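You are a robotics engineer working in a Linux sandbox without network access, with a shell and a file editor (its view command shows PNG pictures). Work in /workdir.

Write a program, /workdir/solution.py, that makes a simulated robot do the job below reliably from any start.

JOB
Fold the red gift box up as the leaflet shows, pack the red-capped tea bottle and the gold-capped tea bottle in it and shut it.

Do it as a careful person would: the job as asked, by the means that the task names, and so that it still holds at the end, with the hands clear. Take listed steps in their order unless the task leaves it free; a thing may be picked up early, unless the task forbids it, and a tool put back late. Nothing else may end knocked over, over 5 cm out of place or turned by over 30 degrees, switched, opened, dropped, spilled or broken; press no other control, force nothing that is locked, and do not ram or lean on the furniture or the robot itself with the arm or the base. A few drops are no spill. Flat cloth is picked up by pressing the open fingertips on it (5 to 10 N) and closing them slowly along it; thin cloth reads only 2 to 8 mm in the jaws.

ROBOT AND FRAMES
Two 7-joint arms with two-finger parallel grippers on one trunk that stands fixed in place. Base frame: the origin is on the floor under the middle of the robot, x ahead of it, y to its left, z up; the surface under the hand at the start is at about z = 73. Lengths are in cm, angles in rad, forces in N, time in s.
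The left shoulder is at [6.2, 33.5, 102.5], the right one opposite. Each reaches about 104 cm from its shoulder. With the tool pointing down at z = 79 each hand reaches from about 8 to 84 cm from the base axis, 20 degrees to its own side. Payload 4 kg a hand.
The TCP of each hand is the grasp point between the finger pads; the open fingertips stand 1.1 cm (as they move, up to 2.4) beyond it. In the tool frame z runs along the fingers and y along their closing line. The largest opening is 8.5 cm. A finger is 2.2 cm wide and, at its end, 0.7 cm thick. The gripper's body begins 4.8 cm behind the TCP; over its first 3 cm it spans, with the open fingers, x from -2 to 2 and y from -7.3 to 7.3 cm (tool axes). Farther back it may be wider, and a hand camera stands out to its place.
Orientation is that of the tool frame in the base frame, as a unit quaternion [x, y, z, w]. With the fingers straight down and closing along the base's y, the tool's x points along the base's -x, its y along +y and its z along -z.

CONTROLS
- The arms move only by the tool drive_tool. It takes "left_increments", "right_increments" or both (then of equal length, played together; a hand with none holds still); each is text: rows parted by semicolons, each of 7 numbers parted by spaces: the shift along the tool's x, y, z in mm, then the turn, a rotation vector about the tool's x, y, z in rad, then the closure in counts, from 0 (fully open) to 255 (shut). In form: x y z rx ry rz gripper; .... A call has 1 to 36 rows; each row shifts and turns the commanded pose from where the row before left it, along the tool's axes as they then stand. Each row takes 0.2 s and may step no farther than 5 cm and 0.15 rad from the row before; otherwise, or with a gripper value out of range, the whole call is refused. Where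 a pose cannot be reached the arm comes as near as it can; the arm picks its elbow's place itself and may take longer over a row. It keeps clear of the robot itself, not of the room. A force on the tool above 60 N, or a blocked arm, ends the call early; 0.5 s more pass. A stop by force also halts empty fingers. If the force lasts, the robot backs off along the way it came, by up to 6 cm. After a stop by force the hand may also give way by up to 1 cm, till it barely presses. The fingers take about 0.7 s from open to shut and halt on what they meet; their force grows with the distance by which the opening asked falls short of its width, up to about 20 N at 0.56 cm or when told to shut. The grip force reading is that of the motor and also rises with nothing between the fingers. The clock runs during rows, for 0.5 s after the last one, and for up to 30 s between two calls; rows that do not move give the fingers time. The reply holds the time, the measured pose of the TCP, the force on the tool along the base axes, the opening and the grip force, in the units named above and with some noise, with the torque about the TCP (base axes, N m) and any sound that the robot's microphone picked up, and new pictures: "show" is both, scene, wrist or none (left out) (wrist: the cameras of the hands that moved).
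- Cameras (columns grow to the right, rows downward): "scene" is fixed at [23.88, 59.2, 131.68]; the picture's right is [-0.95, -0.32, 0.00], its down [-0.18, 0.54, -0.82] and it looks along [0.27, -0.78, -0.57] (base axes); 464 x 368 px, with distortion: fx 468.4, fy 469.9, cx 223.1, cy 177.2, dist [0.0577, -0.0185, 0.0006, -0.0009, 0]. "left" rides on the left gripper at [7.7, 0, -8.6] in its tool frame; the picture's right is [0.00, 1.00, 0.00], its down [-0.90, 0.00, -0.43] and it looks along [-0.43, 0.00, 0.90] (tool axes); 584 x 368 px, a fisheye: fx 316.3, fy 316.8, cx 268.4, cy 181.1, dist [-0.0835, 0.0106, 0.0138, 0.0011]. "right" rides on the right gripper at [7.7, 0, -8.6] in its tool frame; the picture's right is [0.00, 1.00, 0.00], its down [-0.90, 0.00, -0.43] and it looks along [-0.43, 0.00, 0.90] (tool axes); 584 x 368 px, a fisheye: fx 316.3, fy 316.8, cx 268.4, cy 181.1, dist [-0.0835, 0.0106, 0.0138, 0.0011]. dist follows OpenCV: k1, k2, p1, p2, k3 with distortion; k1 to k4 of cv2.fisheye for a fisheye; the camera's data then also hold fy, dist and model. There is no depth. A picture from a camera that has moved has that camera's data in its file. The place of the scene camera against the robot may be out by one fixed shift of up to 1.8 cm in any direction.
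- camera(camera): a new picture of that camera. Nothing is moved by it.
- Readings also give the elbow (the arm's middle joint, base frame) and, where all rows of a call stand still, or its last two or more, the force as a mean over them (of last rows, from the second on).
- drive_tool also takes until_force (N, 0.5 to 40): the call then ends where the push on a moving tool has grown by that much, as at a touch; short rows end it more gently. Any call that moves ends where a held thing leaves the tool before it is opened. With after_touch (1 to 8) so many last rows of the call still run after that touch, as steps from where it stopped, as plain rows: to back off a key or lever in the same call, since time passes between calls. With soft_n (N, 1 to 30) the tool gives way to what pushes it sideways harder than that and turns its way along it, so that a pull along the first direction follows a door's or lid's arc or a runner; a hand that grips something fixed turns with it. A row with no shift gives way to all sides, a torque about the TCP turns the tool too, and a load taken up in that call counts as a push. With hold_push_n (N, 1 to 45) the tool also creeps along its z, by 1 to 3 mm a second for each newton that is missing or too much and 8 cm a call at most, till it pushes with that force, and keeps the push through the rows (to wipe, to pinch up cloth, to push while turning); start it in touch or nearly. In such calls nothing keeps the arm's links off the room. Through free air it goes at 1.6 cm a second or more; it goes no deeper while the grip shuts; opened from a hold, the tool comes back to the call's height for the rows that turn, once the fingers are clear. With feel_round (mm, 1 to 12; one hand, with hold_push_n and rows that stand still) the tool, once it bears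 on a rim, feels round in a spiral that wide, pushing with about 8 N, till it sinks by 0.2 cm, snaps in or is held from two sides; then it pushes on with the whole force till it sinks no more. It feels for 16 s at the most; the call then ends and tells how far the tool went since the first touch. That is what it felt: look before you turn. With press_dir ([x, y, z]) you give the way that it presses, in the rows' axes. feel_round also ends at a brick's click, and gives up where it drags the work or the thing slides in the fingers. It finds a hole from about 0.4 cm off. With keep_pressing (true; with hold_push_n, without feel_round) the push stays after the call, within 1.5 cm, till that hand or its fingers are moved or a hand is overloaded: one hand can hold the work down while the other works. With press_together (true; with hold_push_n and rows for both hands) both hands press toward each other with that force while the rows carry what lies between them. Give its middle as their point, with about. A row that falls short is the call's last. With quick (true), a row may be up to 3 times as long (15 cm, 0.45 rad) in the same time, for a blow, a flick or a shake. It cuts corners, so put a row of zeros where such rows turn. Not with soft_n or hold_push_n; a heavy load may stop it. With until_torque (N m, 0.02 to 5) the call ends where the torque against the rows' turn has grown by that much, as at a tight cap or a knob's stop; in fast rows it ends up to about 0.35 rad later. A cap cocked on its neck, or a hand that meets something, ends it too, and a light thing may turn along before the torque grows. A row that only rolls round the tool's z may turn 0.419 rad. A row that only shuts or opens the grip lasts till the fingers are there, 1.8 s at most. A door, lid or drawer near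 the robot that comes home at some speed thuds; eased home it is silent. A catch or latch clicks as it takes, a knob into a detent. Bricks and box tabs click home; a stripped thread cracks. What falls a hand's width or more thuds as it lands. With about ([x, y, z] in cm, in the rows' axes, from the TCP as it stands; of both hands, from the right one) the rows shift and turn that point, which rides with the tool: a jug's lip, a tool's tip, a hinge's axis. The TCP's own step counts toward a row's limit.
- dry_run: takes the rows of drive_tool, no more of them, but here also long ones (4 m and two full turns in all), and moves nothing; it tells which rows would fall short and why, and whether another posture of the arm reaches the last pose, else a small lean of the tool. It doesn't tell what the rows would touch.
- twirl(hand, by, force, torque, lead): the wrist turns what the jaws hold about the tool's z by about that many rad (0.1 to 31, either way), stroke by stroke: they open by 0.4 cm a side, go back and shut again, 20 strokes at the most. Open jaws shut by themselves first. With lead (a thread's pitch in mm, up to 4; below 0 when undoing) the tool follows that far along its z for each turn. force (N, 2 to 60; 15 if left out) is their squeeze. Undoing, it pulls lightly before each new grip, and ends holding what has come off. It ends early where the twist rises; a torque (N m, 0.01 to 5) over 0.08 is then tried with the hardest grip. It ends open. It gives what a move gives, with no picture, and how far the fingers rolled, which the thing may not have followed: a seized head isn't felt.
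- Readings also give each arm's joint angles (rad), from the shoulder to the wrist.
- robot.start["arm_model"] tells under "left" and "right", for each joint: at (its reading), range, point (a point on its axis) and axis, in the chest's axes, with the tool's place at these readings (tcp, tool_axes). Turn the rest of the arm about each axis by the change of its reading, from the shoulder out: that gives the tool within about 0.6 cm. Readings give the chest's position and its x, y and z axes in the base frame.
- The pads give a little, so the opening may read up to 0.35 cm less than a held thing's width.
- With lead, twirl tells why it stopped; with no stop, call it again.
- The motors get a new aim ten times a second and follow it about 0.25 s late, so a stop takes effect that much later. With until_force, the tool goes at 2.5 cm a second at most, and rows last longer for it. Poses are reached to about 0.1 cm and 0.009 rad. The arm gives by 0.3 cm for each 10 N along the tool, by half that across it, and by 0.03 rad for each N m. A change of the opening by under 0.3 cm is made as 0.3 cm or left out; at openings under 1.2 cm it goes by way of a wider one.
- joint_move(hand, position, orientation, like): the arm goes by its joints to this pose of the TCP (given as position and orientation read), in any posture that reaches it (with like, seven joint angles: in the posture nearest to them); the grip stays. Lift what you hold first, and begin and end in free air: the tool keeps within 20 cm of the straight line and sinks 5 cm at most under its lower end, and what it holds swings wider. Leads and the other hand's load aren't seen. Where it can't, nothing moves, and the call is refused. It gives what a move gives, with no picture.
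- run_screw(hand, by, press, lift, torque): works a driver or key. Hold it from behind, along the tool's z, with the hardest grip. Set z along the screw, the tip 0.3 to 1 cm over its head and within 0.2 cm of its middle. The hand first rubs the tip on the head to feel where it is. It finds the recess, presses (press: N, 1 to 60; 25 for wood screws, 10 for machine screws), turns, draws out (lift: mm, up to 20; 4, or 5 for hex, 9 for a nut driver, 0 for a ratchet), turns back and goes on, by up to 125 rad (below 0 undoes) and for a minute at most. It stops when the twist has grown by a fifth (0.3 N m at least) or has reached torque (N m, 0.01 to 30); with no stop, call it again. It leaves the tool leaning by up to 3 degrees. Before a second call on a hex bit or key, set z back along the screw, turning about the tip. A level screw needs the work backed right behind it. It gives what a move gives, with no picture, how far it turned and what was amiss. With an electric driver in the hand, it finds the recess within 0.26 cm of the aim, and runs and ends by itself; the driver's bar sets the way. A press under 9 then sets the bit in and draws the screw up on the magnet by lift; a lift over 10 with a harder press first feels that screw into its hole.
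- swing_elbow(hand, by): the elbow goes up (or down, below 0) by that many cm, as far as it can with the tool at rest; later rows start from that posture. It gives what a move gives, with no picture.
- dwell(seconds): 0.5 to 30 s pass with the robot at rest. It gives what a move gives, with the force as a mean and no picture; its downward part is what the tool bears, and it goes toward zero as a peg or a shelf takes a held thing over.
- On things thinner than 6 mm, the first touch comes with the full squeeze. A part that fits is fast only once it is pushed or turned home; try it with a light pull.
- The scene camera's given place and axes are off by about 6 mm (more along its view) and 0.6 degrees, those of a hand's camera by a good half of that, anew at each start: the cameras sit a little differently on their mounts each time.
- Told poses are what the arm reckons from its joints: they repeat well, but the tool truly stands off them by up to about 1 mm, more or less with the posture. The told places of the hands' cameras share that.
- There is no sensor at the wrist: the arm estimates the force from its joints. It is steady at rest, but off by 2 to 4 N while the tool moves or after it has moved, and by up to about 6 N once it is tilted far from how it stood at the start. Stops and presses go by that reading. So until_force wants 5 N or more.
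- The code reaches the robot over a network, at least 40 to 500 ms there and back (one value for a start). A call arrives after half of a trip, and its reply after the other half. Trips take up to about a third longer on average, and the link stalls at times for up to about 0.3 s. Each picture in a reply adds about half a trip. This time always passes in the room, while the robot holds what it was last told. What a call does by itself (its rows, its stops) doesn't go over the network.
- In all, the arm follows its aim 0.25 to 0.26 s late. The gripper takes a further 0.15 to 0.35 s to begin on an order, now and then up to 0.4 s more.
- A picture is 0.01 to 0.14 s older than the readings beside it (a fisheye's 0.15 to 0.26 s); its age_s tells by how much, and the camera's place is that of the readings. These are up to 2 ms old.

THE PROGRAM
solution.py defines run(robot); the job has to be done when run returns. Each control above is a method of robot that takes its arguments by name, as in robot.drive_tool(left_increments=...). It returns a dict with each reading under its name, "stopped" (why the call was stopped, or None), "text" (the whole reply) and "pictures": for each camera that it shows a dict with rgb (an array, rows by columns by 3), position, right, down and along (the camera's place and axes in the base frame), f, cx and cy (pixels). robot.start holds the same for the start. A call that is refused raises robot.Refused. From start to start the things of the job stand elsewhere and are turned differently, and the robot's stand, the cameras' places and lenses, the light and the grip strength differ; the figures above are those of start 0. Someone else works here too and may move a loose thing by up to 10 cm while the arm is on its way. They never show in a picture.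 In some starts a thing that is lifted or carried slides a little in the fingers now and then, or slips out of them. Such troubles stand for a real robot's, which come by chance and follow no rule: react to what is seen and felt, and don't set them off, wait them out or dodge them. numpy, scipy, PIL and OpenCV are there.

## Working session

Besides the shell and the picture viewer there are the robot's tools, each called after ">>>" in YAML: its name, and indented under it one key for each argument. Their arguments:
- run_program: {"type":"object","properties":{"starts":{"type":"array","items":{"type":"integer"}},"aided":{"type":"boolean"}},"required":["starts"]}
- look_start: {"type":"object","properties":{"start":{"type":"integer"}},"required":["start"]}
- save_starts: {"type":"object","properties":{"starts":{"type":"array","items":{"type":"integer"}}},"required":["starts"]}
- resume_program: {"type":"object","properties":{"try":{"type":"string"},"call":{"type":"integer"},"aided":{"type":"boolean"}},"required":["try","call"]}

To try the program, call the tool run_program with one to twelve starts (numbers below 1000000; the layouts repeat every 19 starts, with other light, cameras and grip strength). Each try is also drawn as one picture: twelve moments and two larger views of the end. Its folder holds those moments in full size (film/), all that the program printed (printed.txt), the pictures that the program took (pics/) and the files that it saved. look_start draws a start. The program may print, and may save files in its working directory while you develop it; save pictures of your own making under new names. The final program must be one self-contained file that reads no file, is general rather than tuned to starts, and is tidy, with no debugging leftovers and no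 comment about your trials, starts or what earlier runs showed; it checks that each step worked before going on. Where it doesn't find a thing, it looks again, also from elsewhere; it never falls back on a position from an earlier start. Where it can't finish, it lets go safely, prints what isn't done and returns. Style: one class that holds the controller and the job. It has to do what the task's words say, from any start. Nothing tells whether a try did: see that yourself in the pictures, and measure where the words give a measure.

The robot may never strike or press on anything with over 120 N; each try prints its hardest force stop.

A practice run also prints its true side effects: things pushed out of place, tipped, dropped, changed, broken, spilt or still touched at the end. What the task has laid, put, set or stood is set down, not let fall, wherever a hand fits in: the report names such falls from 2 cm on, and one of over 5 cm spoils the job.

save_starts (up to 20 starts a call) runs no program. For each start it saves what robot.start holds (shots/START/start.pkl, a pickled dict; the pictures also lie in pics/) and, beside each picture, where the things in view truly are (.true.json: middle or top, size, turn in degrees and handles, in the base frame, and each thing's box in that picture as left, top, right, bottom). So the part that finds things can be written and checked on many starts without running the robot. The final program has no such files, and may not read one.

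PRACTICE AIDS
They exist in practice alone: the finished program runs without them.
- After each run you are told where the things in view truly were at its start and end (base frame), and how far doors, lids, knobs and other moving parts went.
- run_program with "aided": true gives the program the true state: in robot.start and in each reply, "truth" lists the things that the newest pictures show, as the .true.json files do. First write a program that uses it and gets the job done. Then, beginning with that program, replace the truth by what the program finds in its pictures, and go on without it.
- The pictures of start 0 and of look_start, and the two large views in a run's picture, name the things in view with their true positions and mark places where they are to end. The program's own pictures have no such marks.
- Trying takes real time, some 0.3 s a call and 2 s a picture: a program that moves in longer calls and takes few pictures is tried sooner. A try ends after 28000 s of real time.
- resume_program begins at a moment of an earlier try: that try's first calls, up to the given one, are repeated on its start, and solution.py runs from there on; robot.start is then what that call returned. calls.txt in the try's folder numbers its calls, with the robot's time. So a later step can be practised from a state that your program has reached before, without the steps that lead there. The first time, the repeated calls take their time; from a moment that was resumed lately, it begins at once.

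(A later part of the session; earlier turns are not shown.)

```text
truly, at the end (base frame, cm): red gift box left wall top middle [50.9, 8.8, 79.9], turned to 80.0 degrees (shut 90.0, open 0.0); red gift box right wall top middle [49.7, -9.8, 79.9], turned to 88.1 degrees (shut 90.0, open 0.0); red gift box left lid wing middle [50.8, 7.9, 77.1], turned to 91.5 degrees (shut 90.0, open 0.0); red gift box left outer wall middle [50.9, 9.1, 76.5], turned to 89.7 degrees (shut 90.0, open 0.0); red gift box left inner wall middle [50.8, 8.4, 76.7], turned to 99.3 degrees (shut 90.0, open 0.0); red gift box right lid wing middle [49.7, -8.8, 77.1], turned to 92.8 degrees (shut 90.0, open 0.0); red gift box right outer wall middle [49.6, -10.1, 76.5], turned to 89.6 degrees (shut 90.0, open 0.0); red gift box right inner wall middle [49.7, -9.4, 76.6], turned to 91.3 degrees (shut 90.0, open 0.0); red gift box lid middle [50.3, -0.5, 79.6], turned to 90.9 degrees (shut 90.0, open 0.0); red gift box front wall middle [43.5, -0.1, 76.5], turned to 89.2 degrees (shut 90.0, open 0.0); red gift box back wall middle [56.9, -0.9, 76.5], turned to 91.1 degrees (shut 90.0, open 0.0)
truly, parts that move: red gift box right inner wall turns from 90 (shut) to 0 (open) degrees: 0 at the start, 0 to 154.6 on the way, 91.3 at the end; red gift box right wall top turns from 90 (shut) to 0 (open) degrees: 0 at the start, 0 to 89.5 on the way, 88.1 at the end; red gift box left back ear turns from 90 (shut) to 0 (open) degrees: 0 at the start, -0.6 to 150.8 on the way, 89.6 at the end; red gift box left lid wing turns from 90 (shut) to 0 (open) degrees: 0 at the start, 0 to 157.9 on the way, 91.5 at the end; red gift box right outer wall turns from 90 (shut) to 0 (open) degrees: 0 at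 the start, 0 to 90.5 on the way, 89.6 at the end; red gift box right front ear turns from 90 (shut) to 0 (open) degrees: -0 at the start, -0 to 148.1 on the way, 89.6 at the end; red gift box back wall turns from 90 (shut) to 0 (open) degrees: -0 at the start, -0 to 134.7 on the way, 91.1 at the end; red gift box lid turns from 90 (shut) to 0 (open) degrees: -0 at the start, -96.3 to 90.9 on the way, 90.9 at the end

start 6: the program ran to its end; ended at 246 s after 97 calls; force stops 0; side effects: none; picture: runs/055_start6/film.png
truly, at the start (base frame, cm): red gift box middle [38.4, -10.1, 73.1], turned -91.0 degrees; red-capped tea bottle middle [50.7, 30.4, 80.3], turned -56.0 degrees; red gift box inside top [38.8, -10.2, 73.3], turned -91.0 degrees; gold-capped tea bottle middle [49.0, -41.9, 80.3], turned 115.0 degrees; gold bottle cap middle [49.0, -41.9, 87.2], turned 115.0 degrees; red bottle cap middle [50.7, 30.4, 87.2], turned -56.0 degrees; red gift box right inner wall middle [38.0, -30.5, 73.1], turned to 0.0 degrees (shut 90.0, open 0.0); red gift box right back ear middle [48.1, -22.7, 73.1], turned to 0.0 degrees (shut 90.0, open 0.0); red gift box right wall top middle [38.0, -26.8, 73.1], turned to 0.0 degrees (shut 90.0, open 0.0); red gift box right outer wall middle [38.1, -23.1, 73.1], turned to 0.0 degrees (shut 90.0, open 0.0); red gift box left inner wall middle [38.9, 10.2, 73.1], turned to 0.0 degrees (shut 90.0, open 0.0); red gift box right lid wing middle [58.2, -21.6, 73.1], turned to 0.0 degrees (shut 90.0, open 0.0); red gift box left wall top middle [38.8, 6.5, 73.1], turned to 0.0 degrees (shut 90.0, open 0.0); red gift box left outer wall middle [38.7, 2.9, 73.1], turned to 0.0 degrees (shut 90.0, open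 0.0); red gift box left back ear middle [48.6, 1.9, 73.1], turned to 0.0 degrees (shut 90.0, open 0.0); red gift box left front ear middle [28.8, 2.4, 73.1], turned to -0.0 degrees (shut 90.0, open 0.0)
truly, at the end (base frame, cm): red gift box middle [38.6, -10.1, 73.1], turned -91.0 degrees; red-capped tea bottle middle [63.0, 45.1, 80.3], turned -55.0 degrees; red gift box inside top [39.0, -10.1, 73.3], turned -91.0 degrees; gold-capped tea bottle middle [63.0, -45.1, 80.3], turned 115.0 degrees; gold bottle cap middle [63.0, -45.1, 87.2], turned 115.0 degrees; red gift box left wall top middle [39.0, 6.6, 73.2], turned to -0.0 degrees (shut 90.0, open 0.0); red gift box left inner wall middle [39.1, 10.3, 73.2], turned to -0.0 degrees (shut 90.0, open 0.0); red gift box left front ear middle [29.0, 2.5, 73.2], turned to 0.0 degrees (shut 90.0, open 0.0); red gift box left outer wall middle [38.9, 2.9, 73.2], turned to 0.0 degrees (shut 90.0, open 0.0); red gift box right inner wall middle [38.1, -30.4, 73.2], turned to -0.0 degrees (shut 90.0, open 0.0); red gift box right wall top middle [38.2, -26.7, 73.2], turned to -0.0 degrees (shut 90.0, open 0.0); red gift box right outer wall middle [38.3, -23.1, 73.2], turned to 0.1 degrees (shut 90.0, open 0.0); red gift box right back ear middle [48.2, -22.6, 73.2], turned to 0.0 degrees (shut 90.0, open 0.0); red gift box right front ear middle [28.4, -22.1, 73.2], turned to 0.0 degrees (shut 90.0, open 0.0); red gift box left back ear middle [48.8, 2.0, 73.2], turned to 0.1 degrees (shut 90.0, open 0.0); red gift box front wall middle [28.6, -9.8, 73.2], turned to 0.0 degrees (shut 90.0, open 0.0)
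truly, parts that move: red gift box right inner wall turns from 90 (shut) to 0 (open) degrees: 0 at the start, 0 to 0 on the way, -0 at the end; red gift box right back ear turns from 90 (shut) to 0 (open) degrees: 0 at the start, 0 to 0 on the way, 0 at the end; red gift box right wall top turns from 90 (shut) to 0 (open) degrees: 0 at the start, 0 to 0 on the way, -0 at the end; red gift box right outer wall turns from 90 (shut) to 0 (open) degrees: 0 at the start, 0 to 0.1 on the way, 0.1 at the end; red gift box left inner wall turns from 90 (shut) to 0 (open) degrees: 0 at the start, 0 to 0 on the way, -0 at the end; red gift box right lid wing turns from 90 (shut) to 0 (open) degrees: 0 at the start, 0 to 0 on the way, 0 at the end; red gift box left wall top turns from 90 (shut) to 0 (open) degrees: 0 at the start, 0 to 0 on the way, -0 at the end; red gift box left outer wall turns from 90 (shut) to 0 (open) degrees: 0 at the start, 0 to 0 on the way, 0 at the end
FAILED could not fold the front wall up

start 7: the program ran to its end; ended at 443 s after 172 calls; force stops 0; side effects: none; picture: runs/055_start7/film.png
truly, at the start (base frame, cm): red gift box middle [44.2, 6.6, 73.1], turned -89.0 degrees; red-capped tea bottle middle [60.7, 25.6, 80.3], turned 123.0 degrees; red gift box inside top [44.6, 6.7, 73.3], turned -89.0 degrees; gold-capped tea bottle middle [71.3, -30.5, 80.3], turned 16.0 degrees; red bottle cap middle [60.7, 25.6, 87.2], turned 123.0 degrees; gold bottle cap middle [71.3, -30.5, 87.2], turned 16.0 degrees; red gift box right inner wall middle [44.7, -13.7, 73.1], turned to 0.0 degrees (shut 90.0, open 0.0); red gift box right wall top middle [44.7, -10.0, 73.1], turned to 0.0 degrees (shut 90.0, open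 0.0); red gift box right back ear middle [54.5, -5.4, 73.1], turned to 0.0 degrees (shut 90.0, open 0.0); red gift box right outer wall middle [44.6, -6.3, 73.1], turned to 0.0 degrees (shut 90.0, open 0.0); red gift box right lid wing middle [64.6, -3.9, 73.1], turned to 0.0 degrees (shut 90.0, open 0.0); red gift box left inner wall middle [43.8, 27.0, 73.1], turned to 0.0 degrees (shut 90.0, open 0.0); red gift box left wall top middle [43.8, 23.3, 73.1], turned to 0.0 degrees (shut 90.0, open 0.0); red gift box right front ear middle [34.6, -5.9, 73.1], turned to -0.0 degrees (shut 90.0, open 0.0); red gift box left outer wall middle [43.9, 19.6, 73.1], turned to 0.0 degrees (shut 90.0, open 0.0); red gift box left back ear middle [53.9, 19.2, 73.1], turned to 0.0 degrees (shut 90.0, open 0.0)
truly, at the end (base frame, cm): red gift box middle [37.6, 4.8, 73.2], turned -84.0 degrees; red-capped tea bottle middle [63.1, 45.0, 80.3], turned 123.0 degrees; red gift box inside top [38.0, 4.8, 73.3], turned -84.0 degrees; gold-capped tea bottle middle [63.1, -45.1, 80.3], turned 16.0 degrees; red gift box left front ear middle [29.0, 16.3, 76.3], turned to 0.1 degrees (shut 90.0, open 0.0); red gift box right front ear middle [31.3, -8.2, 76.3], turned to 0.0 degrees (shut 90.0, open 0.0); red gift box left inner wall middle [35.6, 25.0, 73.2], turned to 0.0 degrees (shut 90.0, open 0.0); red gift box left wall top middle [35.9, 21.4, 73.2], turned to 0.0 degrees (shut 90.0, open 0.0); red gift box left outer wall middle [36.3, 17.7, 73.2], turned to 0.0 degrees (shut 90.0, open 0.0); red gift box right wall top middle [39.2, -11.8, 73.2], turned to -0.0 degrees (shut 90.0, open 0.0); red gift box right inner wall middle [39.5, -15.5, 73.2], turned to -0.0 degrees (shut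 90.0, open 0.0); red gift box right outer wall middle [38.8, -8.2, 73.2], turned to 0.0 degrees (shut 90.0, open 0.0); red gift box right back ear middle [48.6, -6.5, 73.2], turned to 0.1 degrees (shut 90.0, open 0.0); red gift box front wall middle [30.1, 4.0, 76.4], turned to 76.6 degrees (shut 90.0, open 0.0); red gift box left back ear middle [46.2, 18.0, 73.2], turned to 0.0 degrees (shut 90.0, open 0.0); red gift box right lid wing middle [58.4, -1.6, 75.7], turned to 93.6 degrees (shut 90.0, open 0.0)
truly, parts that move: red gift box right inner wall turns from 90 (shut) to 0 (open) degrees: 0 at the start, 0 to 0 on the way, -0 at the end; red gift box right wall top turns from 90 (shut) to 0 (open) degrees: 0 at the start, 0 to 0 on the way, -0 at the end; red gift box right back ear turns from 90 (shut) to 0 (open) degrees: 0 at the start, 0 to 0.1 on the way, 0.1 at the end; red gift box right outer wall turns from 90 (shut) to 0 (open) degrees: 0 at the start, 0 to 0.1 on the way, 0 at the end; red gift box right lid wing turns from 90 (shut) to 0 (open) degrees: 0 at the start, 0 to 158.2 on the way, 93.6 at the end; red gift box left inner wall turns from 90 (shut) to 0 (open) degrees: 0 at the start, 0 to 0 on the way, 0 at the end; red gift box left wall top turns from 90 (shut) to 0 (open) degrees: 0 at the start, 0 to 0 on the way, 0 at the end; red gift box right front ear turns from 90 (shut) to 0 (open) degrees: -0 at the start, -0 to -0 on the way, 0 at the end
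While trying to fold the back wall up: a pose was out of reach.
While trying to fold the back wall up: a pose was out of reach.
While trying to fold the back wall up: a pose was out of reach.
While trying to fold the back wall up: a pose was out of reach.
FAILED could not fold the back wall up

start 8: the program ran to its end; ended at 963 s after 376 calls; force stops 0; side effects: none; picture: runs/055_start8/film.png
truly, at the start (base frame, cm): red gift box middle [40.4, 4.7, 73.1], turned -124.0 degrees; red-capped tea bottle middle [49.7, 31.6, 80.3], turned -123.0 degrees; red gift box inside top [40.7, 4.5, 73.3], turned -124.0 degrees; gold-capped tea bottle middle [38.1, -32.8, 80.3], turned 96.0 degrees; red bottle cap middle [49.7, 31.6, 87.2], turned -123.0 degrees; gold bottle cap middle [38.1, -32.8, 87.2], turned 96.0 degrees; red gift box right lid wing middle [50.7, -15.7, 73.1], turned to 0.0 degrees (shut 90.0, open 0.0); red gift box right back ear middle [41.6, -11.0, 73.1], turned to 0.0 degrees (shut 90.0, open 0.0); red gift box lid middle [56.8, -6.6, 73.1], turned to -0.0 degrees (shut 90.0, open 0.0); red gift box left inner wall middle [51.9, 21.5, 73.1], turned to 0.0 degrees (shut 90.0, open 0.0); red gift box left wall top middle [49.8, 18.5, 73.1], turned to 0.0 degrees (shut 90.0, open 0.0); red gift box tuck flap middle [64.7, -11.9, 73.1], turned to -0.0 degrees (shut 90.0, open 0.0); red gift box left outer wall middle [47.8, 15.5, 73.1], turned to 0.0 degrees (shut 90.0, open 0.0); red gift box left front ear middle [39.2, 20.5, 73.1], turned to -0.0 degrees (shut 90.0, open 0.0); red gift box back wall middle [48.7, -1.0, 73.1], turned to -0.0 degrees (shut 90.0, open 0.0); red gift box left back ear middle [55.5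, 9.3, 73.1], turned to 0.0 degrees (shut 90.0, open 0.0)
truly, at the end (base frame, cm): red gift box middle [49.3, -1.9, 73.1], turned -99.0 degrees; red gift box left wall top middle [50.8, 7.3, 79.9], turned to 87.0 degrees (shut 90.0, open 0.0); red gift box right wall top middle [47.8, -11.0, 79.8], turned to 91.6 degrees (shut 90.0, open 0.0); red gift box left lid wing middle [50.7, 6.4, 77.1], turned to 93.4 degrees (shut 90.0, open 0.0); red gift box left outer wall middle [50.9, 7.7, 76.5], turned to 89.6 degrees (shut 90.0, open 0.0); red gift box right lid wing middle [47.9, -10.1, 77.1], turned to 93.1 degrees (shut 90.0, open 0.0); red gift box left inner wall middle [50.8, 7.0, 76.6], turned to 92.4 degrees (shut 90.0, open 0.0); red gift box right outer wall middle [47.7, -11.4, 76.5], turned to 89.6 degrees (shut 90.0, open 0.0); red gift box right inner wall middle [47.8, -10.7, 76.5], turned to 87.8 degrees (shut 90.0, open 0.0); red gift box lid middle [49.3, -1.9, 79.6], turned to 90.9 degrees (shut 90.0, open 0.0); red gift box back wall middle [55.8, -2.9, 76.5], turned to 91.1 degrees (shut 90.0, open 0.0); red gift box front wall middle [42.6, -0.8, 76.5], turned to 89.3 degrees (shut 90.0, open 0.0); gift box leaflet middle [84.8, -0.4, 86.3], turned -90.0 degrees
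truly, parts that move: red gift box right lid wing turns from 90 (shut) to 0 (open) degrees: 0 at the start, 0 to 159 on the way, 93.1 at the end; red gift box right back ear turns from 90 (shut) to 0 (open) degrees: 0 at the start, -0.6 to 150.2 on the way, 89.6 at the end; red gift box lid turns from 90 (shut) to 0 (open) degrees: -0 at the start, -93.9 to 90.9 on the way, 90.9 at the end; red gift box left inner wall turns from 90 (shut) to 0 (open) degrees: 0 at the start, 0 to 154.7 on the way, 92.4 at the end; red gift box left wall top turns from 90 (shut) to 0 (open) degrees: 0 at the start, 0 to 88.4 on the way, 87 at the end; red gift box tuck flap turns from 90 (shut) to 0 (open) degrees: -0 at the start, -0 to 142.5 on the way, 88.7 at the end; red gift box left outer wall turns from 90 (shut) to 0 (open) degrees: 0 at the start, 0 to 90.5 on the way, 89.6 at the end; red gift box left front ear turns from 90 (shut) to 0 (open) degrees: -0 at the start, -0 to 152.7 on the way, 89.6 at the end

start 9: the program ran to its end; ended at 409 s after 152 calls; force stops 0; side effects: none; picture: runs/055_start9/film.png
truly, at the start (base frame, cm): red gift box middle [42.7, 0.8, 73.1], turned -85.0 degrees; red-capped tea bottle middle [49.4, 37.6, 80.3], turned -170.0 degrees; red gift box inside top [43.1, 0.8, 73.3], turned -85.0 degrees; gold-capped tea bottle middle [70.6, -25.3, 80.3], turned -93.0 degrees; red bottle cap middle [49.4, 37.6, 87.2], turned -170.0 degrees; yellow lane tag middle [50.5, -72.7, 75.7], turned -90.0 degrees; tag rack middle [50.5, -81.5, 73.9], turned -90.0 degrees; red gift box left inner wall middle [40.8, 21.0, 73.1], turned to 0.0 degrees (shut 90.0, open 0.0); red gift box left wall top middle [41.2,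 17.4, 73.1], turned to 0.0 degrees (shut 90.0, open 0.0); red gift box left back ear middle [51.4, 14.0, 73.1], turned to 0.0 degrees (shut 90.0, open 0.0); red gift box left outer wall middle [41.5, 13.7, 73.1], turned to 0.0 degrees (shut 90.0, open 0.0); red gift box left lid wing middle [61.7, 13.7, 73.1], turned to 0.0 degrees (shut 90.0, open 0.0); red gift box left front ear middle [31.7, 12.1, 73.1], turned to -0.0 degrees (shut 90.0, open 0.0); red gift box back wall middle [52.8, 1.8, 73.1], turned to -0.0 degrees (shut 90.0, open 0.0); red gift box lid middle [62.6, 2.7, 73.1], turned to -0.0 degrees (shut 90.0, open 0.0); red gift box front wall middle [32.8, -0.2, 73.1], turned to 0.0 degrees (shut 90.0, open 0.0)
truly, at the end (base frame, cm): red gift box middle [37.8, 5.4, 73.2], turned -87.0 degrees; red-capped tea bottle middle [63.0, 45.0, 80.3], turned -170.0 degrees; red gift box inside top [38.2, 5.4, 73.3], turned -87.0 degrees; gold-capped tea bottle middle [63.0, -45.0, 80.3], turned -93.0 degrees; red gift box left front ear middle [29.8, 17.3, 76.3], turned to 0.1 degrees (shut 90.0, open 0.0); red gift box right front ear middle [30.9, -7.3, 76.3], turned to 0.0 degrees (shut 90.0, open 0.0); red gift box left inner wall middle [36.8, 25.7, 73.2], turned to -0.0 degrees (shut 90.0, open 0.0); red gift box left wall top middle [37.0, 22.0, 73.2], turned to 0.0 degrees (shut 90.0, open 0.0); red gift box left outer wall middle [37.2, 18.4, 73.2], turned to 0.0 degrees (shut 90.0, open 0.0); red gift box right inner wall middle [38.7, -14.9, 73.2], turned to -0.0 degrees (shut 90.0, open 0.0); red gift box right wall top middle [38.6, -11.3, 73.2], turned to -0.0 degrees (shut 90.0, open 0.0); red gift box right outer wall middle [38.4, -7.6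, 73.2], turned to 0.1 degrees (shut 90.0, open 0.0); red gift box front wall middle [30.3, 5.0, 76.4], turned to 76.8 degrees (shut 90.0, open 0.0); red gift box right back ear middle [48.3, -6.5, 73.2], turned to 0.1 degrees (shut 90.0, open 0.0); red gift box left back ear middle [47.1, 18.1, 73.2], turned to 0.1 degrees (shut 90.0, open 0.0); red gift box right lid wing middle [58.2, -2.0, 75.7], turned to 93.4 degrees (shut 90.0, open 0.0)
truly, parts that move: red gift box left inner wall turns from 90 (shut) to 0 (open) degrees: 0 at the start, 0 to 0 on the way, -0 at the end; red gift box left wall top turns from 90 (shut) to 0 (open) degrees: 0 at the start, 0 to 0 on the way, 0 at the end; red gift box left back ear turns from 90 (shut) to 0 (open) degrees: 0 at the start, 0 to 0.1 on the way, 0.1 at the end; red gift box left outer wall turns from 90 (shut) to 0 (open) degrees: 0 at the start, 0 to 0.1 on the way, 0 at the end; red gift box left lid wing turns from 90 (shut) to 0 (open) degrees: 0 at the start, 0 to 158.7 on the way, 93.1 at the end; red gift box left front ear turns from 90 (shut) to 0 (open) degrees: -0 at the start, -0 to 0.1 on the way, 0.1 at the end; red gift box back wall turns from 90 (shut) to 0 (open) degrees: -0 at the start, -0 to 0.1 on the way, -0 at the end; red gift box lid turns from 90 (shut) to 0 (open) degrees: -0 at the start, -0 to -0 on the way, 0 at the end
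While trying to fold the back wall up: a pose was out of reach.
While trying to fold the back wall up: a pose was out of reach.
While trying to fold the back wall up: a pose was out of reach.
While trying to fold the back wall up: a pose was out of reach.
FAILED could not fold the back wall up

start 10: the program ran to its end; ended at 348 s after 134 calls; force stops 0; side effects: none; picture: runs/055_start10/film.png
truly, at the start (base frame, cm): red gift box middle [50.4, 1.8, 73.1], turned -123.0 degrees; red-capped tea bottle middle [41.1, 30.9, 80.3], turned 153.0 degrees; red gift box inside top [50.7, 1.6, 73.3], turned -123.0 degrees; gold-capped tea bottle middle [62.4, -30.9, 80.3], turned 143.0 degrees; red bottle cap middle [41.1, 30.9, 87.2], turned 153.0 degrees; gold bottle cap middle [62.4, -30.9, 87.2], turned 143.0 degrees; red gift box left front ear middle [48.9, 17.5, 73.1], turned to -0.0 degrees (shut 90.0, open 0.0); red gift box right back ear middle [51.9, -14.0, 73.1], turned to 0.0 degrees (shut 90.0, open 0.0); red gift box left inner wall middle [61.6, 18.7, 73.1], turned to 0.0 degrees (shut 90.0, open 0.0); red gift box left wall top middle [59.6, 15.7, 73.1], turned to 0.0 degrees (shut 90.0, open 0.0); red gift box left outer wall middle [57.6, 12.6, 73.1], turned to 0.0 degrees (shut 90.0, open 0.0); red gift box right lid wing middle [61.0, -18.5, 73.1], turned to 0.0 degrees (shut 90.0, open 0.0); red gift box right outer wall middle [43.2, -9.1, 73.1], turned to 0.0 degrees (shut 90.0, open 0.0); red gift box right wall top middle [41.2, -12.1, 73.1], turned to 0.0 degrees (shut 90.0, open 0.0); red gift box right inner wall middle [39.2, -15.2, 73.1], turned to 0.0 degrees (shut 90.0, open 0.0); red gift box back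 wall middle [58.8, -3.8, 73.1], turned to -0.0 degrees (shut 90.0, open 0.0)
truly, at the end (base frame, cm): red gift box middle [37.8, 5.2, 73.2], turned -87.0 degrees; red-capped tea bottle middle [63.0, 45.0, 80.3], turned 154.0 degrees; red gift box inside top [38.2, 5.3, 73.3], turned -87.0 degrees; gold-capped tea bottle middle [63.0, -45.0, 80.3], turned 145.0 degrees; red gift box left front ear middle [29.7, 17.1, 76.3], turned to 0.0 degrees (shut 90.0, open 0.0); red gift box right front ear middle [31.1, -7.5, 76.3], turned to 0.0 degrees (shut 90.0, open 0.0); red gift box left inner wall middle [36.7, 25.5, 73.2], turned to -0.0 degrees (shut 90.0, open 0.0); red gift box left wall top middle [36.9, 21.9, 73.2], turned to -0.0 degrees (shut 90.0, open 0.0); red gift box left outer wall middle [37.1, 18.2, 73.2], turned to 0.0 degrees (shut 90.0, open 0.0); red gift box right inner wall middle [39.0, -15.0, 73.2], turned to -0.0 degrees (shut 90.0, open 0.0); red gift box right wall top middle [38.8, -11.4, 73.2], turned to -0.0 degrees (shut 90.0, open 0.0); red gift box right outer wall middle [38.6, -7.7, 73.2], turned to 0.0 degrees (shut 90.0, open 0.0); red gift box front wall middle [30.4, 4.8, 76.4], turned to 77.0 degrees (shut 90.0, open 0.0); red gift box right back ear middle [48.5, -6.5, 73.2], turned to 0.0 degrees (shut 90.0, open 0.0); red gift box left back ear middle [47.0, 18.1, 73.2], turned to 0.1 degrees (shut 90.0, open 0.0); red gift box right lid wing middle [58.4, -1.9, 75.7], turned to 93.7 degrees (shut 90.0, open 0.0)
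truly, parts that move: red gift box left front ear turns from 90 (shut) to 0 (open) degrees: -0 at the start, -0 to -0 on the way, 0 at the end; red gift box right back ear turns from 90 (shut) to 0 (open) degrees: 0 at the start, 0 to 0 on the way, 0 at the end; red gift box left inner wall turns from 90 (shut) to 0 (open) degrees: 0 at the start, 0 to 0 on the way, -0 at the end; red gift box left wall top turns from 90 (shut) to 0 (open) degrees: 0 at the start, 0 to 0 on the way, -0 at the end; red gift box left outer wall turns from 90 (shut) to 0 (open) degrees: 0 at the start, 0 to 0.1 on the way, 0 at the end; red gift box right lid wing turns from 90 (shut) to 0 (open) degrees: 0 at the start, 0 to 159.6 on the way, 93.7 at the end; red gift box right outer wall turns from 90 (shut) to 0 (open) degrees: 0 at the start, 0 to 0 on the way, 0 at the end; red gift box right wall top turns from 90 (shut) to 0 (open) degrees: 0 at the start, 0 to 0 on the way, -0 at the end
While trying to fold the back wall up: a pose was out of reach.
While trying to fold the back wall up: a pose was out of reach.
While trying to fold the back wall up: a pose was out of reach.
While trying to fold the back wall up: a pose was out of reach.
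FAILED could not fold the back wall up

start 11: the program ran to its end; ended at 744 s after 303 calls; force stops 0; side effects: gift box right side is still touched; gift box right inner is still touched; gift box right roll is still touched; picture: runs/055_start11/film.png
truly, at the start (base frame, cm): red gift box middle [49.8, -4.0, 73.1], turned -116.0 degrees; red-capped tea bottle middle [54.5, 37.9, 80.3], turned 107.0 degrees; red gift box inside top [50.2, -4.2, 73.3], turned -116.0 degrees; gold-capped tea bottle middle [73.8, -32.0, 80.3], turned -179.0 degrees; red bottle cap middle [54.5, 37.9, 87.2], turned 107.0 degrees; red gift box left inner wall middle [58.7, 14.3, 73.1], turned to 0.0 degrees (shut 90.0, open 0.0); red gift box left front ear middle [46.2, 11.4, 73.1], turned to -0.0 degrees (shut 90.0, open 0.0); red gift box left wall top middle [57.1, 11.0, 73.1], turned to 0.0 degrees (shut 90.0, open 0.0); red gift box left outer wall middle [55.5, 7.7, 73.1], turned to 0.0 degrees (shut 90.0, open 0.0); red gift box left back ear middle [64.1, 2.8, 73.1], turned to 0.0 degrees (shut 90.0, open 0.0); red gift box front wall middle [40.8, 0.3, 73.1], turned to 0.0 degrees (shut 90.0, open 0.0); yellow lane tag middle [55.5, -72.7, 75.7], turned -90.0 degrees; red gift box back wall middle [58.9, -8.4, 73.1], turned to -0.0 degrees (shut 90.0, open 0.0); tag rack middle [55.5, -81.5, 73.9], turned -90.0 degrees; red gift box left lid wing middle [72.7, -2.8, 73.1], turned to 0.0 degrees (shut 90.0, open 0.0); red gift box right front ear middle [35.6, -10.8, 73.1], turned to -0.0 degrees (shut 90.0, open 0.0)
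truly, at the end (base frame, cm): red gift box middle [31.1, -41.1, 88.9], turned -47.0 degrees; red-capped tea bottle middle [63.0, 45.0, 80.3], turned 106.0 degrees; red gift box inside top [31.5, -41.0, 88.9], turned -47.0 degrees; gold-capped tea bottle middle [63.1, -45.1, 80.3], turned -180.0 degrees; red gift box right outer wall middle [33.6, -45.4, 100.7], turned to -24.5 degrees (shut 90.0, open 0.0); red gift box right inner wall middle [34.6, -44.6, 104.3], turned to 117.3 degrees (shut 90.0, open 0.0); red gift box right wall top middle [34.1, -47.6, 103.6], turned to 0.4 degrees (shut 90.0, open 0.0); red gift box right front ear middle [29.4, -39.2, 100.0], turned to 82.2 degrees (shut 90.0, open 0.0); red gift box right back ear middle [38.5, -40.0, 98.0], turned to 76.8 degrees (shut 90.0, open 0.0); red gift box front wall middle [24.4, -37.3, 91.4], turned to 77.1 degrees (shut 90.0, open 0.0); red gift box back wall middle [39.0, -38.8, 87.7], turned to 72.7 degrees (shut 90.0, open 0.0); red gift box right lid wing middle [47.6, -32.9, 96.1], turned to 92.0 degrees (shut 90.0, open 0.0); red gift box lid middle [46.5, -33.3, 87.3], turned to -44.0 degrees (shut 90.0, open 0.0); red gift box left front ear middle [25.4, -34.9, 81.8], turned to 87.4 degrees (shut 90.0, open 0.0); red gift box left back ear middle [34.3, -35.6, 79.5], turned to 84.9 degrees (shut 90.0, open 0.0); red gift box left outer wall middle [28.3, -38.2, 76.6], turned to -0.7 degrees (shut 90.0, open 0.0)
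truly, parts that move: red gift box left inner wall turns from 90 (shut) to 0 (open) degrees: 0 at the start, 0 to 0.9 on the way, 0.9 at the end; red gift box left front ear turns from 90 (shut) to 0 (open) degrees: -0 at the start, -0 to 151.4 on the way, 87.4 at the end; red gift box left wall top turns from 90 (shut) to 0 (open) degrees: 0 at the start, 0 to 1.2 on the way, 1.2 at the end; red gift box left outer wall turns from 90 (shut) to 0 (open) degrees: 0 at the start, -0.7 to 3.8 on the way, -0.7 at the end; red gift box left back ear turns from 90 (shut) to 0 (open) degrees: 0 at the start, -0.1 to 150.4 on the way, 84.9 at the end; red gift box front wall turns from 90 (shut) to 0 (open) degrees: 0 at the start, 0 to 131.7 on the way, 77.1 at the end; red gift box back wall turns from 90 (shut) to 0 (open) degrees: -0 at the start, -0.1 to 134.2 on the way, 72.7 at the end; red gift box left lid wing turns from 90 (shut) to 0 (open) degrees: 0 at the start, 0 to 157.8 on the way, 84.6 at the end
While trying to lock the right end: the box has moved.
While trying to lock the right end: a pose was out of reach.
While trying to lock the right end: a pose was out of reach.
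FAILED could not lock the right end
```

```bash
cd /workdir; for d in runs/055*; do echo "== $d $(grep TUCK $d/log.txt) $(grep -c '^\[' $d/log.txt) calls"; cat $d/printed.txt | cut -c1-200 | head -8; done
```

```text
== runs/055_start0 TUCK_TOP 112 142 calls
While trying to fold the back wall up: a pose was out of reach.
While trying to fold the back wall up: a pose was out of reach.
While trying to fold the back wall up: a pose was out of reach.
While trying to fold the back wall up: a pose was out of reach.
FAILED could not fold the back wall up
== runs/055_start1 TUCK_TOP 128 135 calls
While trying to fold the back wall up: a pose was out of reach.
While trying to fold the back wall up: a pose was out of reach.
While trying to fold the back wall up: a pose was out of reach.
While trying to fold the back wall up: a pose was out of reach.
FAILED could not fold the back wall up
== runs/055_start10 TUCK_TOP 128 134 calls
While trying to fold the back wall up: a pose was out of reach.
While trying to fold the back wall up: a pose was out of reach.
While trying to fold the back wall up: a pose was out of reach.
While trying to fold the back wall up: a pose was out of reach.
FAILED could not fold the back wall up
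== runs/055_start11 TUCK_TOP 144 287 calls
While trying to lock the right end: the box has moved.
While trying to lock the right end: a pose was out of reach.
While trying to lock the right end: a pose was out of reach.
FAILED could not lock the right end
== runs/055_start2 TUCK_TOP 144 469 calls
While trying to fold the front wall up: a pose was out of reach.
The right hand could not withdraw fully: stopped in row 14 (right hand): the arm was blocked (hand on the other arm); the commanded pose is now the measured one.
While trying to fold the front wall up: a pose was out of reach.
The left hand could not withdraw fully: stopped in row 20 (left hand): the arm was blocked (hand on the other arm); the commanded pose is now the measured one.
FAILED could not lock the right end
== runs/055_start3 TUCK_TOP 112 134 calls
While trying to fold the back wall up: a pose was out of reach.
While trying to fold the back wall up: a pose was out of reach.
While trying to fold the back wall up: a pose was out of reach.
While trying to fold the back wall up: a pose was out of reach.
FAILED could not fold the back wall up
== runs/055_start4 TUCK_TOP 128 134 calls
While trying to fold the back wall up: a pose was out of reach.
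While trying to fold the back wall up: a pose was out of reach.
While trying to fold the back wall up: a pose was out of reach.
While trying to fold the back wall up: a pose was out of reach.
FAILED could not fold the back wall up
== runs/055_start5 TUCK_TOP 144 387 calls
== runs/055_start6 TUCK_TOP 112 97 calls
FAILED could not fold the front wall up
== runs/055_start7 TUCK_TOP 128 172 calls
While trying to fold the back wall up: a pose was out of reach.
While trying to fold the back wall up: a pose was out of reach.
While trying to fold the back wall up: a pose was out of reach.
While trying to fold the back wall up: a pose was out of reach.
FAILED could not fold the back wall up
== runs/055_start8 TUCK_TOP 144 376 calls
== runs/055_start9 TUCK_TOP 112 152 calls
While trying to fold the back wall up: a pose was out of reach.
While trying to fold the back wall up: a pose was out of reach.
While trying to fold the back wall up: a pose was out of reach.
While trying to fold the back wall up: a pose was out of reach.
FAILED could not fold the back wall up
```

```bash
cd /workdir; c() { cut -c1-${1:-170}; }; echo 6; sed -n '/fold_front_wall\|approach/,$p' runs/055_start6/log.txt | head -24 | c; echo 2; grep -n -B4 -A4 "out of reach" runs/055_start2/log.txt | head -24 | c 220; echo 1; grep -B3 -A1 "out of reach" runs/055_start1/log.txt | head -6 | c 220;  echo 0; grep -B3 -A1 "out of reach" runs/055_start0/log.txt | head -6 | c 220
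```

```text
6
[26 64s] approach:306 L(-11.1 -16.0 22.0) F(-0 0 0) R(-0.0 1.5 19.9) F(2 2 0) | 
[27 66s] hold:325 R(-0.0 1.5 2.2) F(1 1 -0) | 
[28 68s] hold:326 R(0.0 1.5 0.7) F(6 -5 33) | 
[29 70s] prise:337 L(-5.0 -15.8 1.0) F(-2 -0 -1) | 
[30 73s] prise:338 L(-5.0 -15.1 -0.1) F(-2 -24 4) | 
[31 74s] prise:339 L(-5.0 -15.1 -0.1) F(1 -23 -7) | 
[32 75s] prise:340 L(-5.0 -15.5 0.4) F(-2 -0 -1) | 
[33 78s] prise:341 L(-5.1 -15.1 -0.1) F(-3 -28 4) | 
[34 84s] prise:342 L(-4.9 -10.4 5.6) F(-1 -1 -1) | 
[35 87s] crease:354 L(-5.1 -3.4 4.3) F(-1 -1 -1) | 
[36 94s] crease:355 | 
[37 97s] crease:357 L(-5.1 -12.4 14.1) F(-0 1 -0) | 
[38 99s] fold_front_wall:385 L(-11.0 -13.0 20.1) F(-1 1 -1) | 
[39 100s] fold_front_wall:386 R(-0.1 1.5 14.8) F(1 1 -1) | 
[40 104s] rise:247 L(-17.2 -4.8 31.5) F(-3 -2 -3) R(17.6 3.1 32.5) F(1 1 -1) | 
[41 105s] straighten:254 L(-17.2 -4.8 31.5) F(-3 -1 -4) | 
[42 106s] straighten:254 R(17.7 3.1 32.4) F(0 1 -1) | 
[43 108s] take:291 L(-17.2 -4.8 31.5) F(-3 -1 -4) R(17.7 3.1 32.4) F(1 1 -1) | 
[44 111s] approach:306 L(-11.0 -16.0 22.0) F(-1 1 -1) R(0.0 1.4 20.0) F(1 1 -1) | 
[45 113s] hold:325 R(-0.0 1.5 2.2) F(-0 0 0) | 
[46 115s] hold:326 R(-0.0 1.5 0.6) F(6 -4 33) | 
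[47 117s] prise:337 L(-5.0 -15.8 1.0) F(-1 -1 -1) | 
[48 120s] prise:338 L(-5.0 -15.2 -0.1) F(-3 -25 5) | 
[49 121s] prise:339 L(-5.0 -15.2 -0.1) F(0 -24 -6) | 
2
33-[32 78s] prise:340 R(5.0 -15.3 0.5) F(1 0 -1) | 
34-[33 80s] prise:341 R(5.0 -13.9 -0.0) F(2 -14 6) | 
35-[34 86s] prise:342 R(5.0 -10.7 5.6) F(2 -7 2) | @46.9,5.3,-87 fwall=59
36-[35 89s] crease:354 R(4.9 -6.3 5.3) F(-1 -7 -3) | fwall=100
37:   ! right hand out of reach, approached as far as the arm can: row 10 (row 10: the arm would meet the other arm; short by 0.4 cm and 0.0 rad)
38-[36 91s] withdraw:273 L(0.1 2.5 3.5) F(1 -1 -1) | @48.2,5.4,-87 fwall=89
39-   ! stopped in row 7 (left hand): the held thing left the tool; the commanded pose is now the measured one
40-[37 94s] withdraw:273 L(0.0 2.7 23.0) F(1 0 -1) J6=1.84 | @48.2,5.5,-87 t1
41-[38 98s] withdraw:273 R(5.7 -8.7 14.9) F(2 -1 -6) | @48.1,5.4,-87 fwall=51
--
53-[49 123s] prise:340 R(5.0 -15.5 0.4) F(1 0 -0) | 
54-[50 126s] prise:341 R(5.0 -13.3 -0.0) F(-1 -4 2) | 
55-[51 131s] prise:342 R(5.0 -10.5 5.5) F(0 -4 -2) | fwall=67
56-[52 136s] crease:354 R(5.0 -4.0 4.7) F(1 -5 1) | fwall=130
57:   ! right hand out of reach, approached as far as the arm can: row 16 (row 16: the arm would meet the other arm; short by 0.4 cm and 0.0 rad)
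58-[53 141s] withdraw:273 L(-1.6 1.5 12.9) F(-1 0 -4) J6=1.87 | @48.2,5.7,-87 fwall=74
59-   ! stopped in row 20 (left hand): the arm was blocked (hand on the other arm); the commanded pose is now the measured one
60-[54 144s] withdraw:273 R(4.5 -3.7 21.8) F(0 -1 -3) | fwall=72
61-[55 148s] rise:247 L(-18.2 -3.5 31.4) F(2 0 -1) R(17.1 2.2 32.6) F(-1 -3 -3) | 
1
[106 298s] straighten:254 R(17.4 2.2 32.4) F(-0 2 -1) | 
[107 299s] take:291 L(-17.7 -3.9 31.5) F(1 -1 2) J4=2.34 R(17.4 2.2 32.4) F(-0 2 -1) | 
[108 304s] approach:306 L(-2.7 29.4 14.1) F(1 -0 0) o4.01 J6=2.05 R(18.0 -1.0 18.0) F(1 -0 -0) | 
   ! left hand out of reach, approached as far as the arm can: row 14 (row 14: joint 4, 6 at its end (1 is at the shoulder); short by 2.0 cm and 0.087 rad)
[109 306s] withdraw:273 L(-2.8 29.3 14.9) F(1 1 -1) o4.01 J6=2.07 | 
   ! left hand out of reach, approached as far as the arm can: row 4 (row 4: joint 4, 6 at its end (1 is at the shoulder); short by 0.8 cm and 0.0 rad)
0
[113 299s] straighten:254 R(17.6 2.4 32.5) F(1 -0 -0) | 
[114 300s] take:291 L(-17.5 -4.2 31.5) F(0 -1 -1) J4=2.39 R(17.6 2.4 32.5) F(1 -1 -0) | 
[115 304s] approach:306 L(-3.0 30.7 13.5) F(1 1 -0) o4.00 J6=2.05 R(18.0 -1.0 18.0) F(2 -1 2) J4=2.33 | 
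   ! left hand out of reach, approached as far as the arm can: row 15 (row 15: joint 6 at its end (1 is at the shoulder); short by 3.0 cm and 0.122 rad)
[116 306s] withdraw:273 L(-3.1 30.8 14.2) F(1 0 -0) o4.00 J6=2.05 | 
   ! left hand out of reach, approached as far as the arm can: row 4 (row 4: joint 6 at its end (1 is at the shoulder); short by 0.8 cm and 0.0 rad)
```

```bash
cd /workdir; c() { cut -c1-${1:-170}; }; for n in 5 8 2 11; do echo "== $n"; grep -A1 "latch_wall" runs/055_start$n/log.txt | grep -v "^--" | head -$([ $n = 11 ] && echo 50 || echo 24) | c 140; done
```

```text
== 5
[232 613s] latch_wall:606 R(9.3 0.5 2.3) F(2 -2 9) o1.85 | @50.7,-0.2,-90 Rtop=52 bwall=84 fwall=84
[233 615s] latch_wall:607 R(9.4 0.5 2.2) F(2 -3 8) o1.05 | @50.6,-0.1,-89 t1 Rtop=57
[234 617s] latch_wall:609 R(9.4 0.6 2.2) F(5 -6 27) o1.00 | @50.6,-0.1,-89 Rin=119 Rtop=60
[235 618s] latch_wall:609 R(9.3 0.6 2.1) F(6 -7 37) o1.00 | Rin=113 Rtop=66
[236 620s] latch_wall:609 R(9.3 0.6 2.0) F(7 -10 46) o1.05 | Rin=110 Rtop=69
[237 621s] latch_wall:609 R(9.3 0.6 2.0) F(8 -11 53) o1.05 | 
[238 625s] latch_wall:612 | 
[239 626s] latch_wall:613 R(9.3 0.5 2.1) F(2 0 6) o1.00 | @50.6,0.0,-88 t1
[240 629s] latch_wall:606 R(9.3 0.6 2.2) F(1 1 6) o1.85 | @50.6,0.0,-89 Rin=113 Rtop=61
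[241 630s] latch_wall:607 R(9.3 0.6 2.2) F(1 -1 9) o1.00 | @50.6,0.0,-88 Rin=118
[242 632s] latch_wall:609 R(9.3 0.6 2.1) F(4 -4 24) o1.00 | Rin=114 Rtop=66
[243 634s] latch_wall:609 R(9.2 0.7 2.0) F(5 -6 35) o1.05 | Rin=108 Rtop=71
[244 635s] latch_wall:609 R(9.3 0.6 2.0) F(3 -2 8) o1.00 | Rin=111 Rtop=69
   ! stopped in row 3 (right hand): the held thing left the tool; the commanded pose is now the measured one
[245 636s] latch_wall:609 R(9.1 0.8 2.0) F(7 -7 46) o1.07 | Rin=99 Rtop=81
   ! heard: click, click
[246 640s] latch_wall:612 | Rin=91 Rtop=89 bwall=87 fwall=88
[247 641s] latch_wall:613 R(9.2 0.7 2.0) F(1 1 6) o1.05 | @50.5,0.1,-88 t1
[248 644s] latch_wall:617 R(9.3 0.5 2.6) F(1 -1 1) o4.00 | @50.4,0.0,-88
[249 645s] latch_wall:618 R(9.3 -4.1 8.9) F(2 1 1) o4.00 | 
[250 648s] latch_wall:619 R(20.0 -4.1 17.8) F(2 1 2) o4.00 | lid=-57
[251 649s] lock_right_end:631 L(-18.1 -2.2 20.0) F(1 -4 -0) o6.28 | 
[305 790s] latch_wall:606 L(-9.1 0.3 2.3) F(0 -6 9) o1.80 J5=-2.90 | Ltop=52
[306 792s] latch_wall:607 L(-9.2 0.3 2.3) F(1 -5 12) o1.12 | Ltop=55
== 8
[231 620s] latch_wall:606 R(9.2 0.5 2.3) F(-3 -2 6) o1.80 | Rtop=50 bwall=84 fwall=84
[232 622s] latch_wall:607 R(9.4 0.5 2.3) F(0 -1 8) o1.03 | @50.7,-0.7,-87 Rtop=56
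[233 624s] latch_wall:609 R(9.3 0.5 2.2) F(1 -4 24) o1.00 | Rin=119 Rtop=60
[234 625s] latch_wall:609 R(9.3 0.6 2.1) F(3 -8 35) o1.00 | Rin=112 Rtop=67
[235 627s] latch_wall:609 R(9.3 0.6 2.0) F(3 -9 42) o1.00 | Rin=107 Rtop=73
[236 628s] latch_wall:609 R(9.3 0.6 1.9) F(-1 1 5) o1.03 | Rin=99 Rtop=81 bwall=87 fwall=87
   ! heard: click, click
[237 630s] latch_wall:609 R(9.3 0.9 1.9) F(-1 -2 6) o1.03 | @51.0,-0.5,-87 t1 Rin=90 Rtop=91
   ! stopped in row 2 (right hand): the held thing left the tool; the commanded pose is now the measured one
[238 632s] latch_wall:609 R(9.3 0.9 1.9) F(0 -2 6) o1.03 | @50.9,-0.5,-86
   ! stopped in row 1 (right hand): the held thing left the tool; the commanded pose is now the measured one
[239 632s] latch_wall:609 R(9.2 1.0 1.8) F(6 -5 50) o1.00 | 
[240 636s] latch_wall:612 | Rin=87 Rtop=93
[241 637s] latch_wall:613 R(9.2 0.7 2.0) F(0 -0 5) o1.03 | @50.6,-0.5,-86 t1
[242 639s] latch_wall:617 R(9.3 0.6 2.7) F(-2 0 1) o3.96 | @50.6,-0.6,-86
[243 640s] latch_wall:618 R(9.2 -4.0 9.0) F(-2 0 -0) o3.96 | 
[244 643s] latch_wall:619 R(19.9 -4.0 17.9) F(-2 -1 1) o3.96 | lid=-56
[245 644s] lock_right_end:631 L(-18.8 -1.8 20.0) F(3 -0 -0) o6.24 | 
[299 787s] latch_wall:606 L(-9.1 0.4 2.3) F(1 -5 10) o1.80 | Lin=118 Ltop=53
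[300 788s] latch_wall:607 L(-9.3 0.4 2.3) F(0 -4 11) o1.03 | Lin=122 Ltop=56
[301 791s] latch_wall:609 L(-9.4 0.5 2.1) F(-1 -8 30) o0.96 | Lin=117 Ltop=63 fwall=88
[302 793s] latch_wall:609 L(-9.4 0.4 1.9) F(-0 -2 7) o1.00 | Lin=98 Ltop=82
   ! heard: click, click
[303 794s] latch_wall:609 L(-9.4 0.4 1.9) F(-2 -1 6) o1.00 | @50.8,-1.0,-87 Lin=97 Ltop=84
== 2
[246 675s] latch_wall:606 R(9.1 0.4 2.3) F(0 -4 7) o1.80 | @50.9,-0.2,-88 Rin=120 Rtop=51 bwall=83 fwall=83
[247 677s] latch_wall:607 R(9.3 0.4 2.2) F(1 -4 7) o1.08 | @50.8,-0.1,-87 t1 Rin=121 Rtop=56
[248 679s] latch_wall:609 R(9.3 0.5 2.2) F(3 -8 25) o1.03 | @50.8,-0.1,-87 Rin=120 Rtop=59
[249 680s] latch_wall:609 R(9.3 0.5 2.2) F(5 -9 35) o0.99 | Rtop=60
[250 682s] latch_wall:609 R(9.3 0.5 2.1) F(7 -11 44) o0.99 | Rin=113 Rtop=67
[251 684s] latch_wall:609 R(9.2 0.5 2.0) F(8 -12 50) o1.03 | Rin=105 Rtop=75
[252 687s] latch_wall:612 | Rin=94 Rtop=86 bwall=87 fwall=88
   ! heard: click, click
[253 688s] latch_wall:613 R(9.3 0.4 1.8) F(1 -4 4) o1.03 | 
   ! stopped in row 1 (right hand): the held thing left the tool; the commanded pose is now the measured one
[254 690s] latch_wall:613 R(9.2 0.5 2.0) F(0 -4 4) o1.03 | @50.8,0.1,-87 t1
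[255 692s] latch_wall:606 R(9.2 0.6 2.1) F(-0 -3 3) o1.85 | @50.8,0.1,-87
[256 694s] latch_wall:607 R(9.2 0.7 2.1) F(-0 -3 4) o1.03 | @50.8,0.1,-86
[257 696s] latch_wall:609 R(9.2 0.7 2.0) F(2 -8 22) o0.99 | 
[258 697s] latch_wall:609 R(9.2 0.7 2.0) F(4 -10 33) o0.99 | 
[259 699s] latch_wall:609 R(9.1 0.7 1.9) F(6 -12 42) o0.99 | Rin=90 Rtop=90
[260 700s] latch_wall:609 R(9.1 0.7 1.9) F(7 -13 49) o0.99 | Rin=88 Rtop=92
[261 704s] latch_wall:612 | 
[262 706s] latch_wall:613 R(9.2 0.7 2.0) F(-1 -4 2) o0.99 | @50.9,0.0,-87 t1
[263 707s] latch_wall:606 R(9.2 0.7 2.0) F(1 -3 3) o1.76 | @50.9,0.0,-87
[264 709s] latch_wall:607 R(9.2 0.7 2.0) F(1 -3 4) o0.99 | 
[265 711s] latch_wall:609 R(9.2 0.7 2.0) F(4 -8 21) o0.99 | 
[266 713s] latch_wall:609 R(9.2 0.7 2.0) F(6 -11 33) o0.99 | 
[267 714s] latch_wall:609 R(9.2 0.7 1.9) F(6 -12 43) o0.99 | 
== 11
[231 618s] latch_wall:606 R(8.4 0.2 4.3) F(-7 -2 29) o6.60 | 
[232 620s] latch_wall:607 R(8.4 0.2 4.2) F(-8 -1 30) o6.60 | 
[233 621s] latch_wall:609 R(8.4 0.4 4.0) F(-4 -2 42) o6.79 | 
[234 623s] latch_wall:609 R(8.5 0.5 3.6) F(-2 3 46) o7.39 | Rin=118 Rout=76
[235 625s] latch_wall:609 R(8.6 0.5 3.3) F(-0 3 46) o7.85 | @50.4,0.3,-90 Rin=119 Rtop=-2
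[236 627s] latch_wall:609 R(8.6 0.5 3.2) F(1 3 52) o7.97 | 
[237 630s] latch_wall:612 | 
[238 632s] latch_wall:613 R(9.1 -0.1 3.2) F(-2 0 7) o7.87 | @49.9,-0.3,-91
[239 634s] latch_wall:606 R(9.1 -0.1 3.4) F(-2 -1 14) o7.39 | @49.9,-0.4,-92 Rin=117 Rtop=0 bwall=87
[240 635s] latch_wall:607 R(9.1 -0.1 3.4) F(-1 -4 17) o7.39 | 
[241 637s] latch_wall:609 R(9.1 -0.1 3.3) F(3 -7 35) o7.39 | 
[242 639s] latch_wall:609 R(9.1 -0.1 3.3) F(4 -7 44) o7.56 | 
[243 640s] latch_wall:609 R(9.0 -0.1 3.2) F(6 -9 50) o7.73 | Rfear=92 Rin=119 Rout=77
[244 642s] latch_wall:609 R(9.0 -0.0 3.0) F(7 -7 54) o7.99 | Rbear=92 Rfear=94 Rtop=-2
[245 646s] latch_wall:612 | Rin=121 Rtop=-3
[246 648s] latch_wall:613 R(9.2 -0.0 3.1) F(-1 0 7) o7.61 | @50.1,-0.6,-94 Rbear=90 Rfear=92 Rin=118 Rtop=-0
[247 649s] latch_wall:606 R(9.2 -0.0 3.1) F(-0 -1 8) o7.56 | Rfear=89
[248 651s] latch_wall:607 R(9.2 -0.0 3.1) F(-1 -0 10) o7.56 | Rbear=88
[249 652s] latch_wall:609 R(9.2 -0.0 3.1) F(2 -4 28) o7.56 | 
[250 654s] latch_wall:609 R(9.2 -0.1 3.0) F(4 -6 39) o7.61 | 
[251 656s] latch_wall:609 R(9.1 -0.0 3.0) F(6 -7 48) o7.73 | Rin=121 Rout=79 Rtop=-2
[252 657s] latch_wall:609 R(9.1 -0.0 2.9) F(8 -8 55) o7.75 | 
[253 661s] latch_wall:612 | Rin=124 Rtop=-5
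[254 662s] latch_wall:613 R(9.2 0.0 3.0) F(-1 0 7) o7.63 | @50.3,-0.7,-95 Rin=120 Rtop=-1 fwall=86
[255 664s] latch_wall:606 R(9.2 0.1 3.0) F(-0 1 7) o7.61 | 
[256 666s] latch_wall:607 R(9.3 0.1 3.0) F(-0 -0 10) o7.61 | 
[257 667s] latch_wall:609 R(9.3 0.1 3.0) F(3 -4 25) o7.63 | 
[258 669s] latch_wall:609 R(9.2 0.1 2.9) F(4 -6 38) o7.63 | 
[259 670s] latch_wall:609 R(9.2 0.0 2.9) F(7 -7 48) o7.68 | Rin=123 Rtop=-4
[260 672s] latch_wall:609 R(9.2 0.0 2.9) F(9 -9 55) o7.68 | Rin=124 Rtop=-6
[261 676s] latch_wall:612 | Rin=126 Rout=80 Rtop=-7
[262 677s] latch_wall:613 R(9.2 0.0 3.0) F(-0 0 7) o7.63 | @50.4,-0.7,-95 t1 Rin=121 Rtop=-2
[263 679s] latch_wall:617 R(9.2 0.2 3.5) F(-0 0 2) o7.63 | @50.6,-0.8,-95 t1 Rin=119 Rout=79 bwall=86
[264 680s] latch_wall:618 R(9.3 -4.3 9.7) F(-1 2 2) o7.61 | @46.1,-1.7,-96 t12 Lout=2 Lwing=91 Rbear=86 Rfear=86 Rin=114 Rout=72 bwall=83 fw
[265 683s] latch_wall:619 R(20.0 -3.8 18.9) F(-1 -1 1) o7.51 | @41.7,-13.5,-76 t48 Lwing=85 Rbear=81 Rfear=82 Rin=111 Rout=58 Rtop=-0 bwall=
[266 685s] lock_right_end:631 L(-18.1 -2.4 20.0) F(-0 -1 1) o6.31 | Lout=4
```

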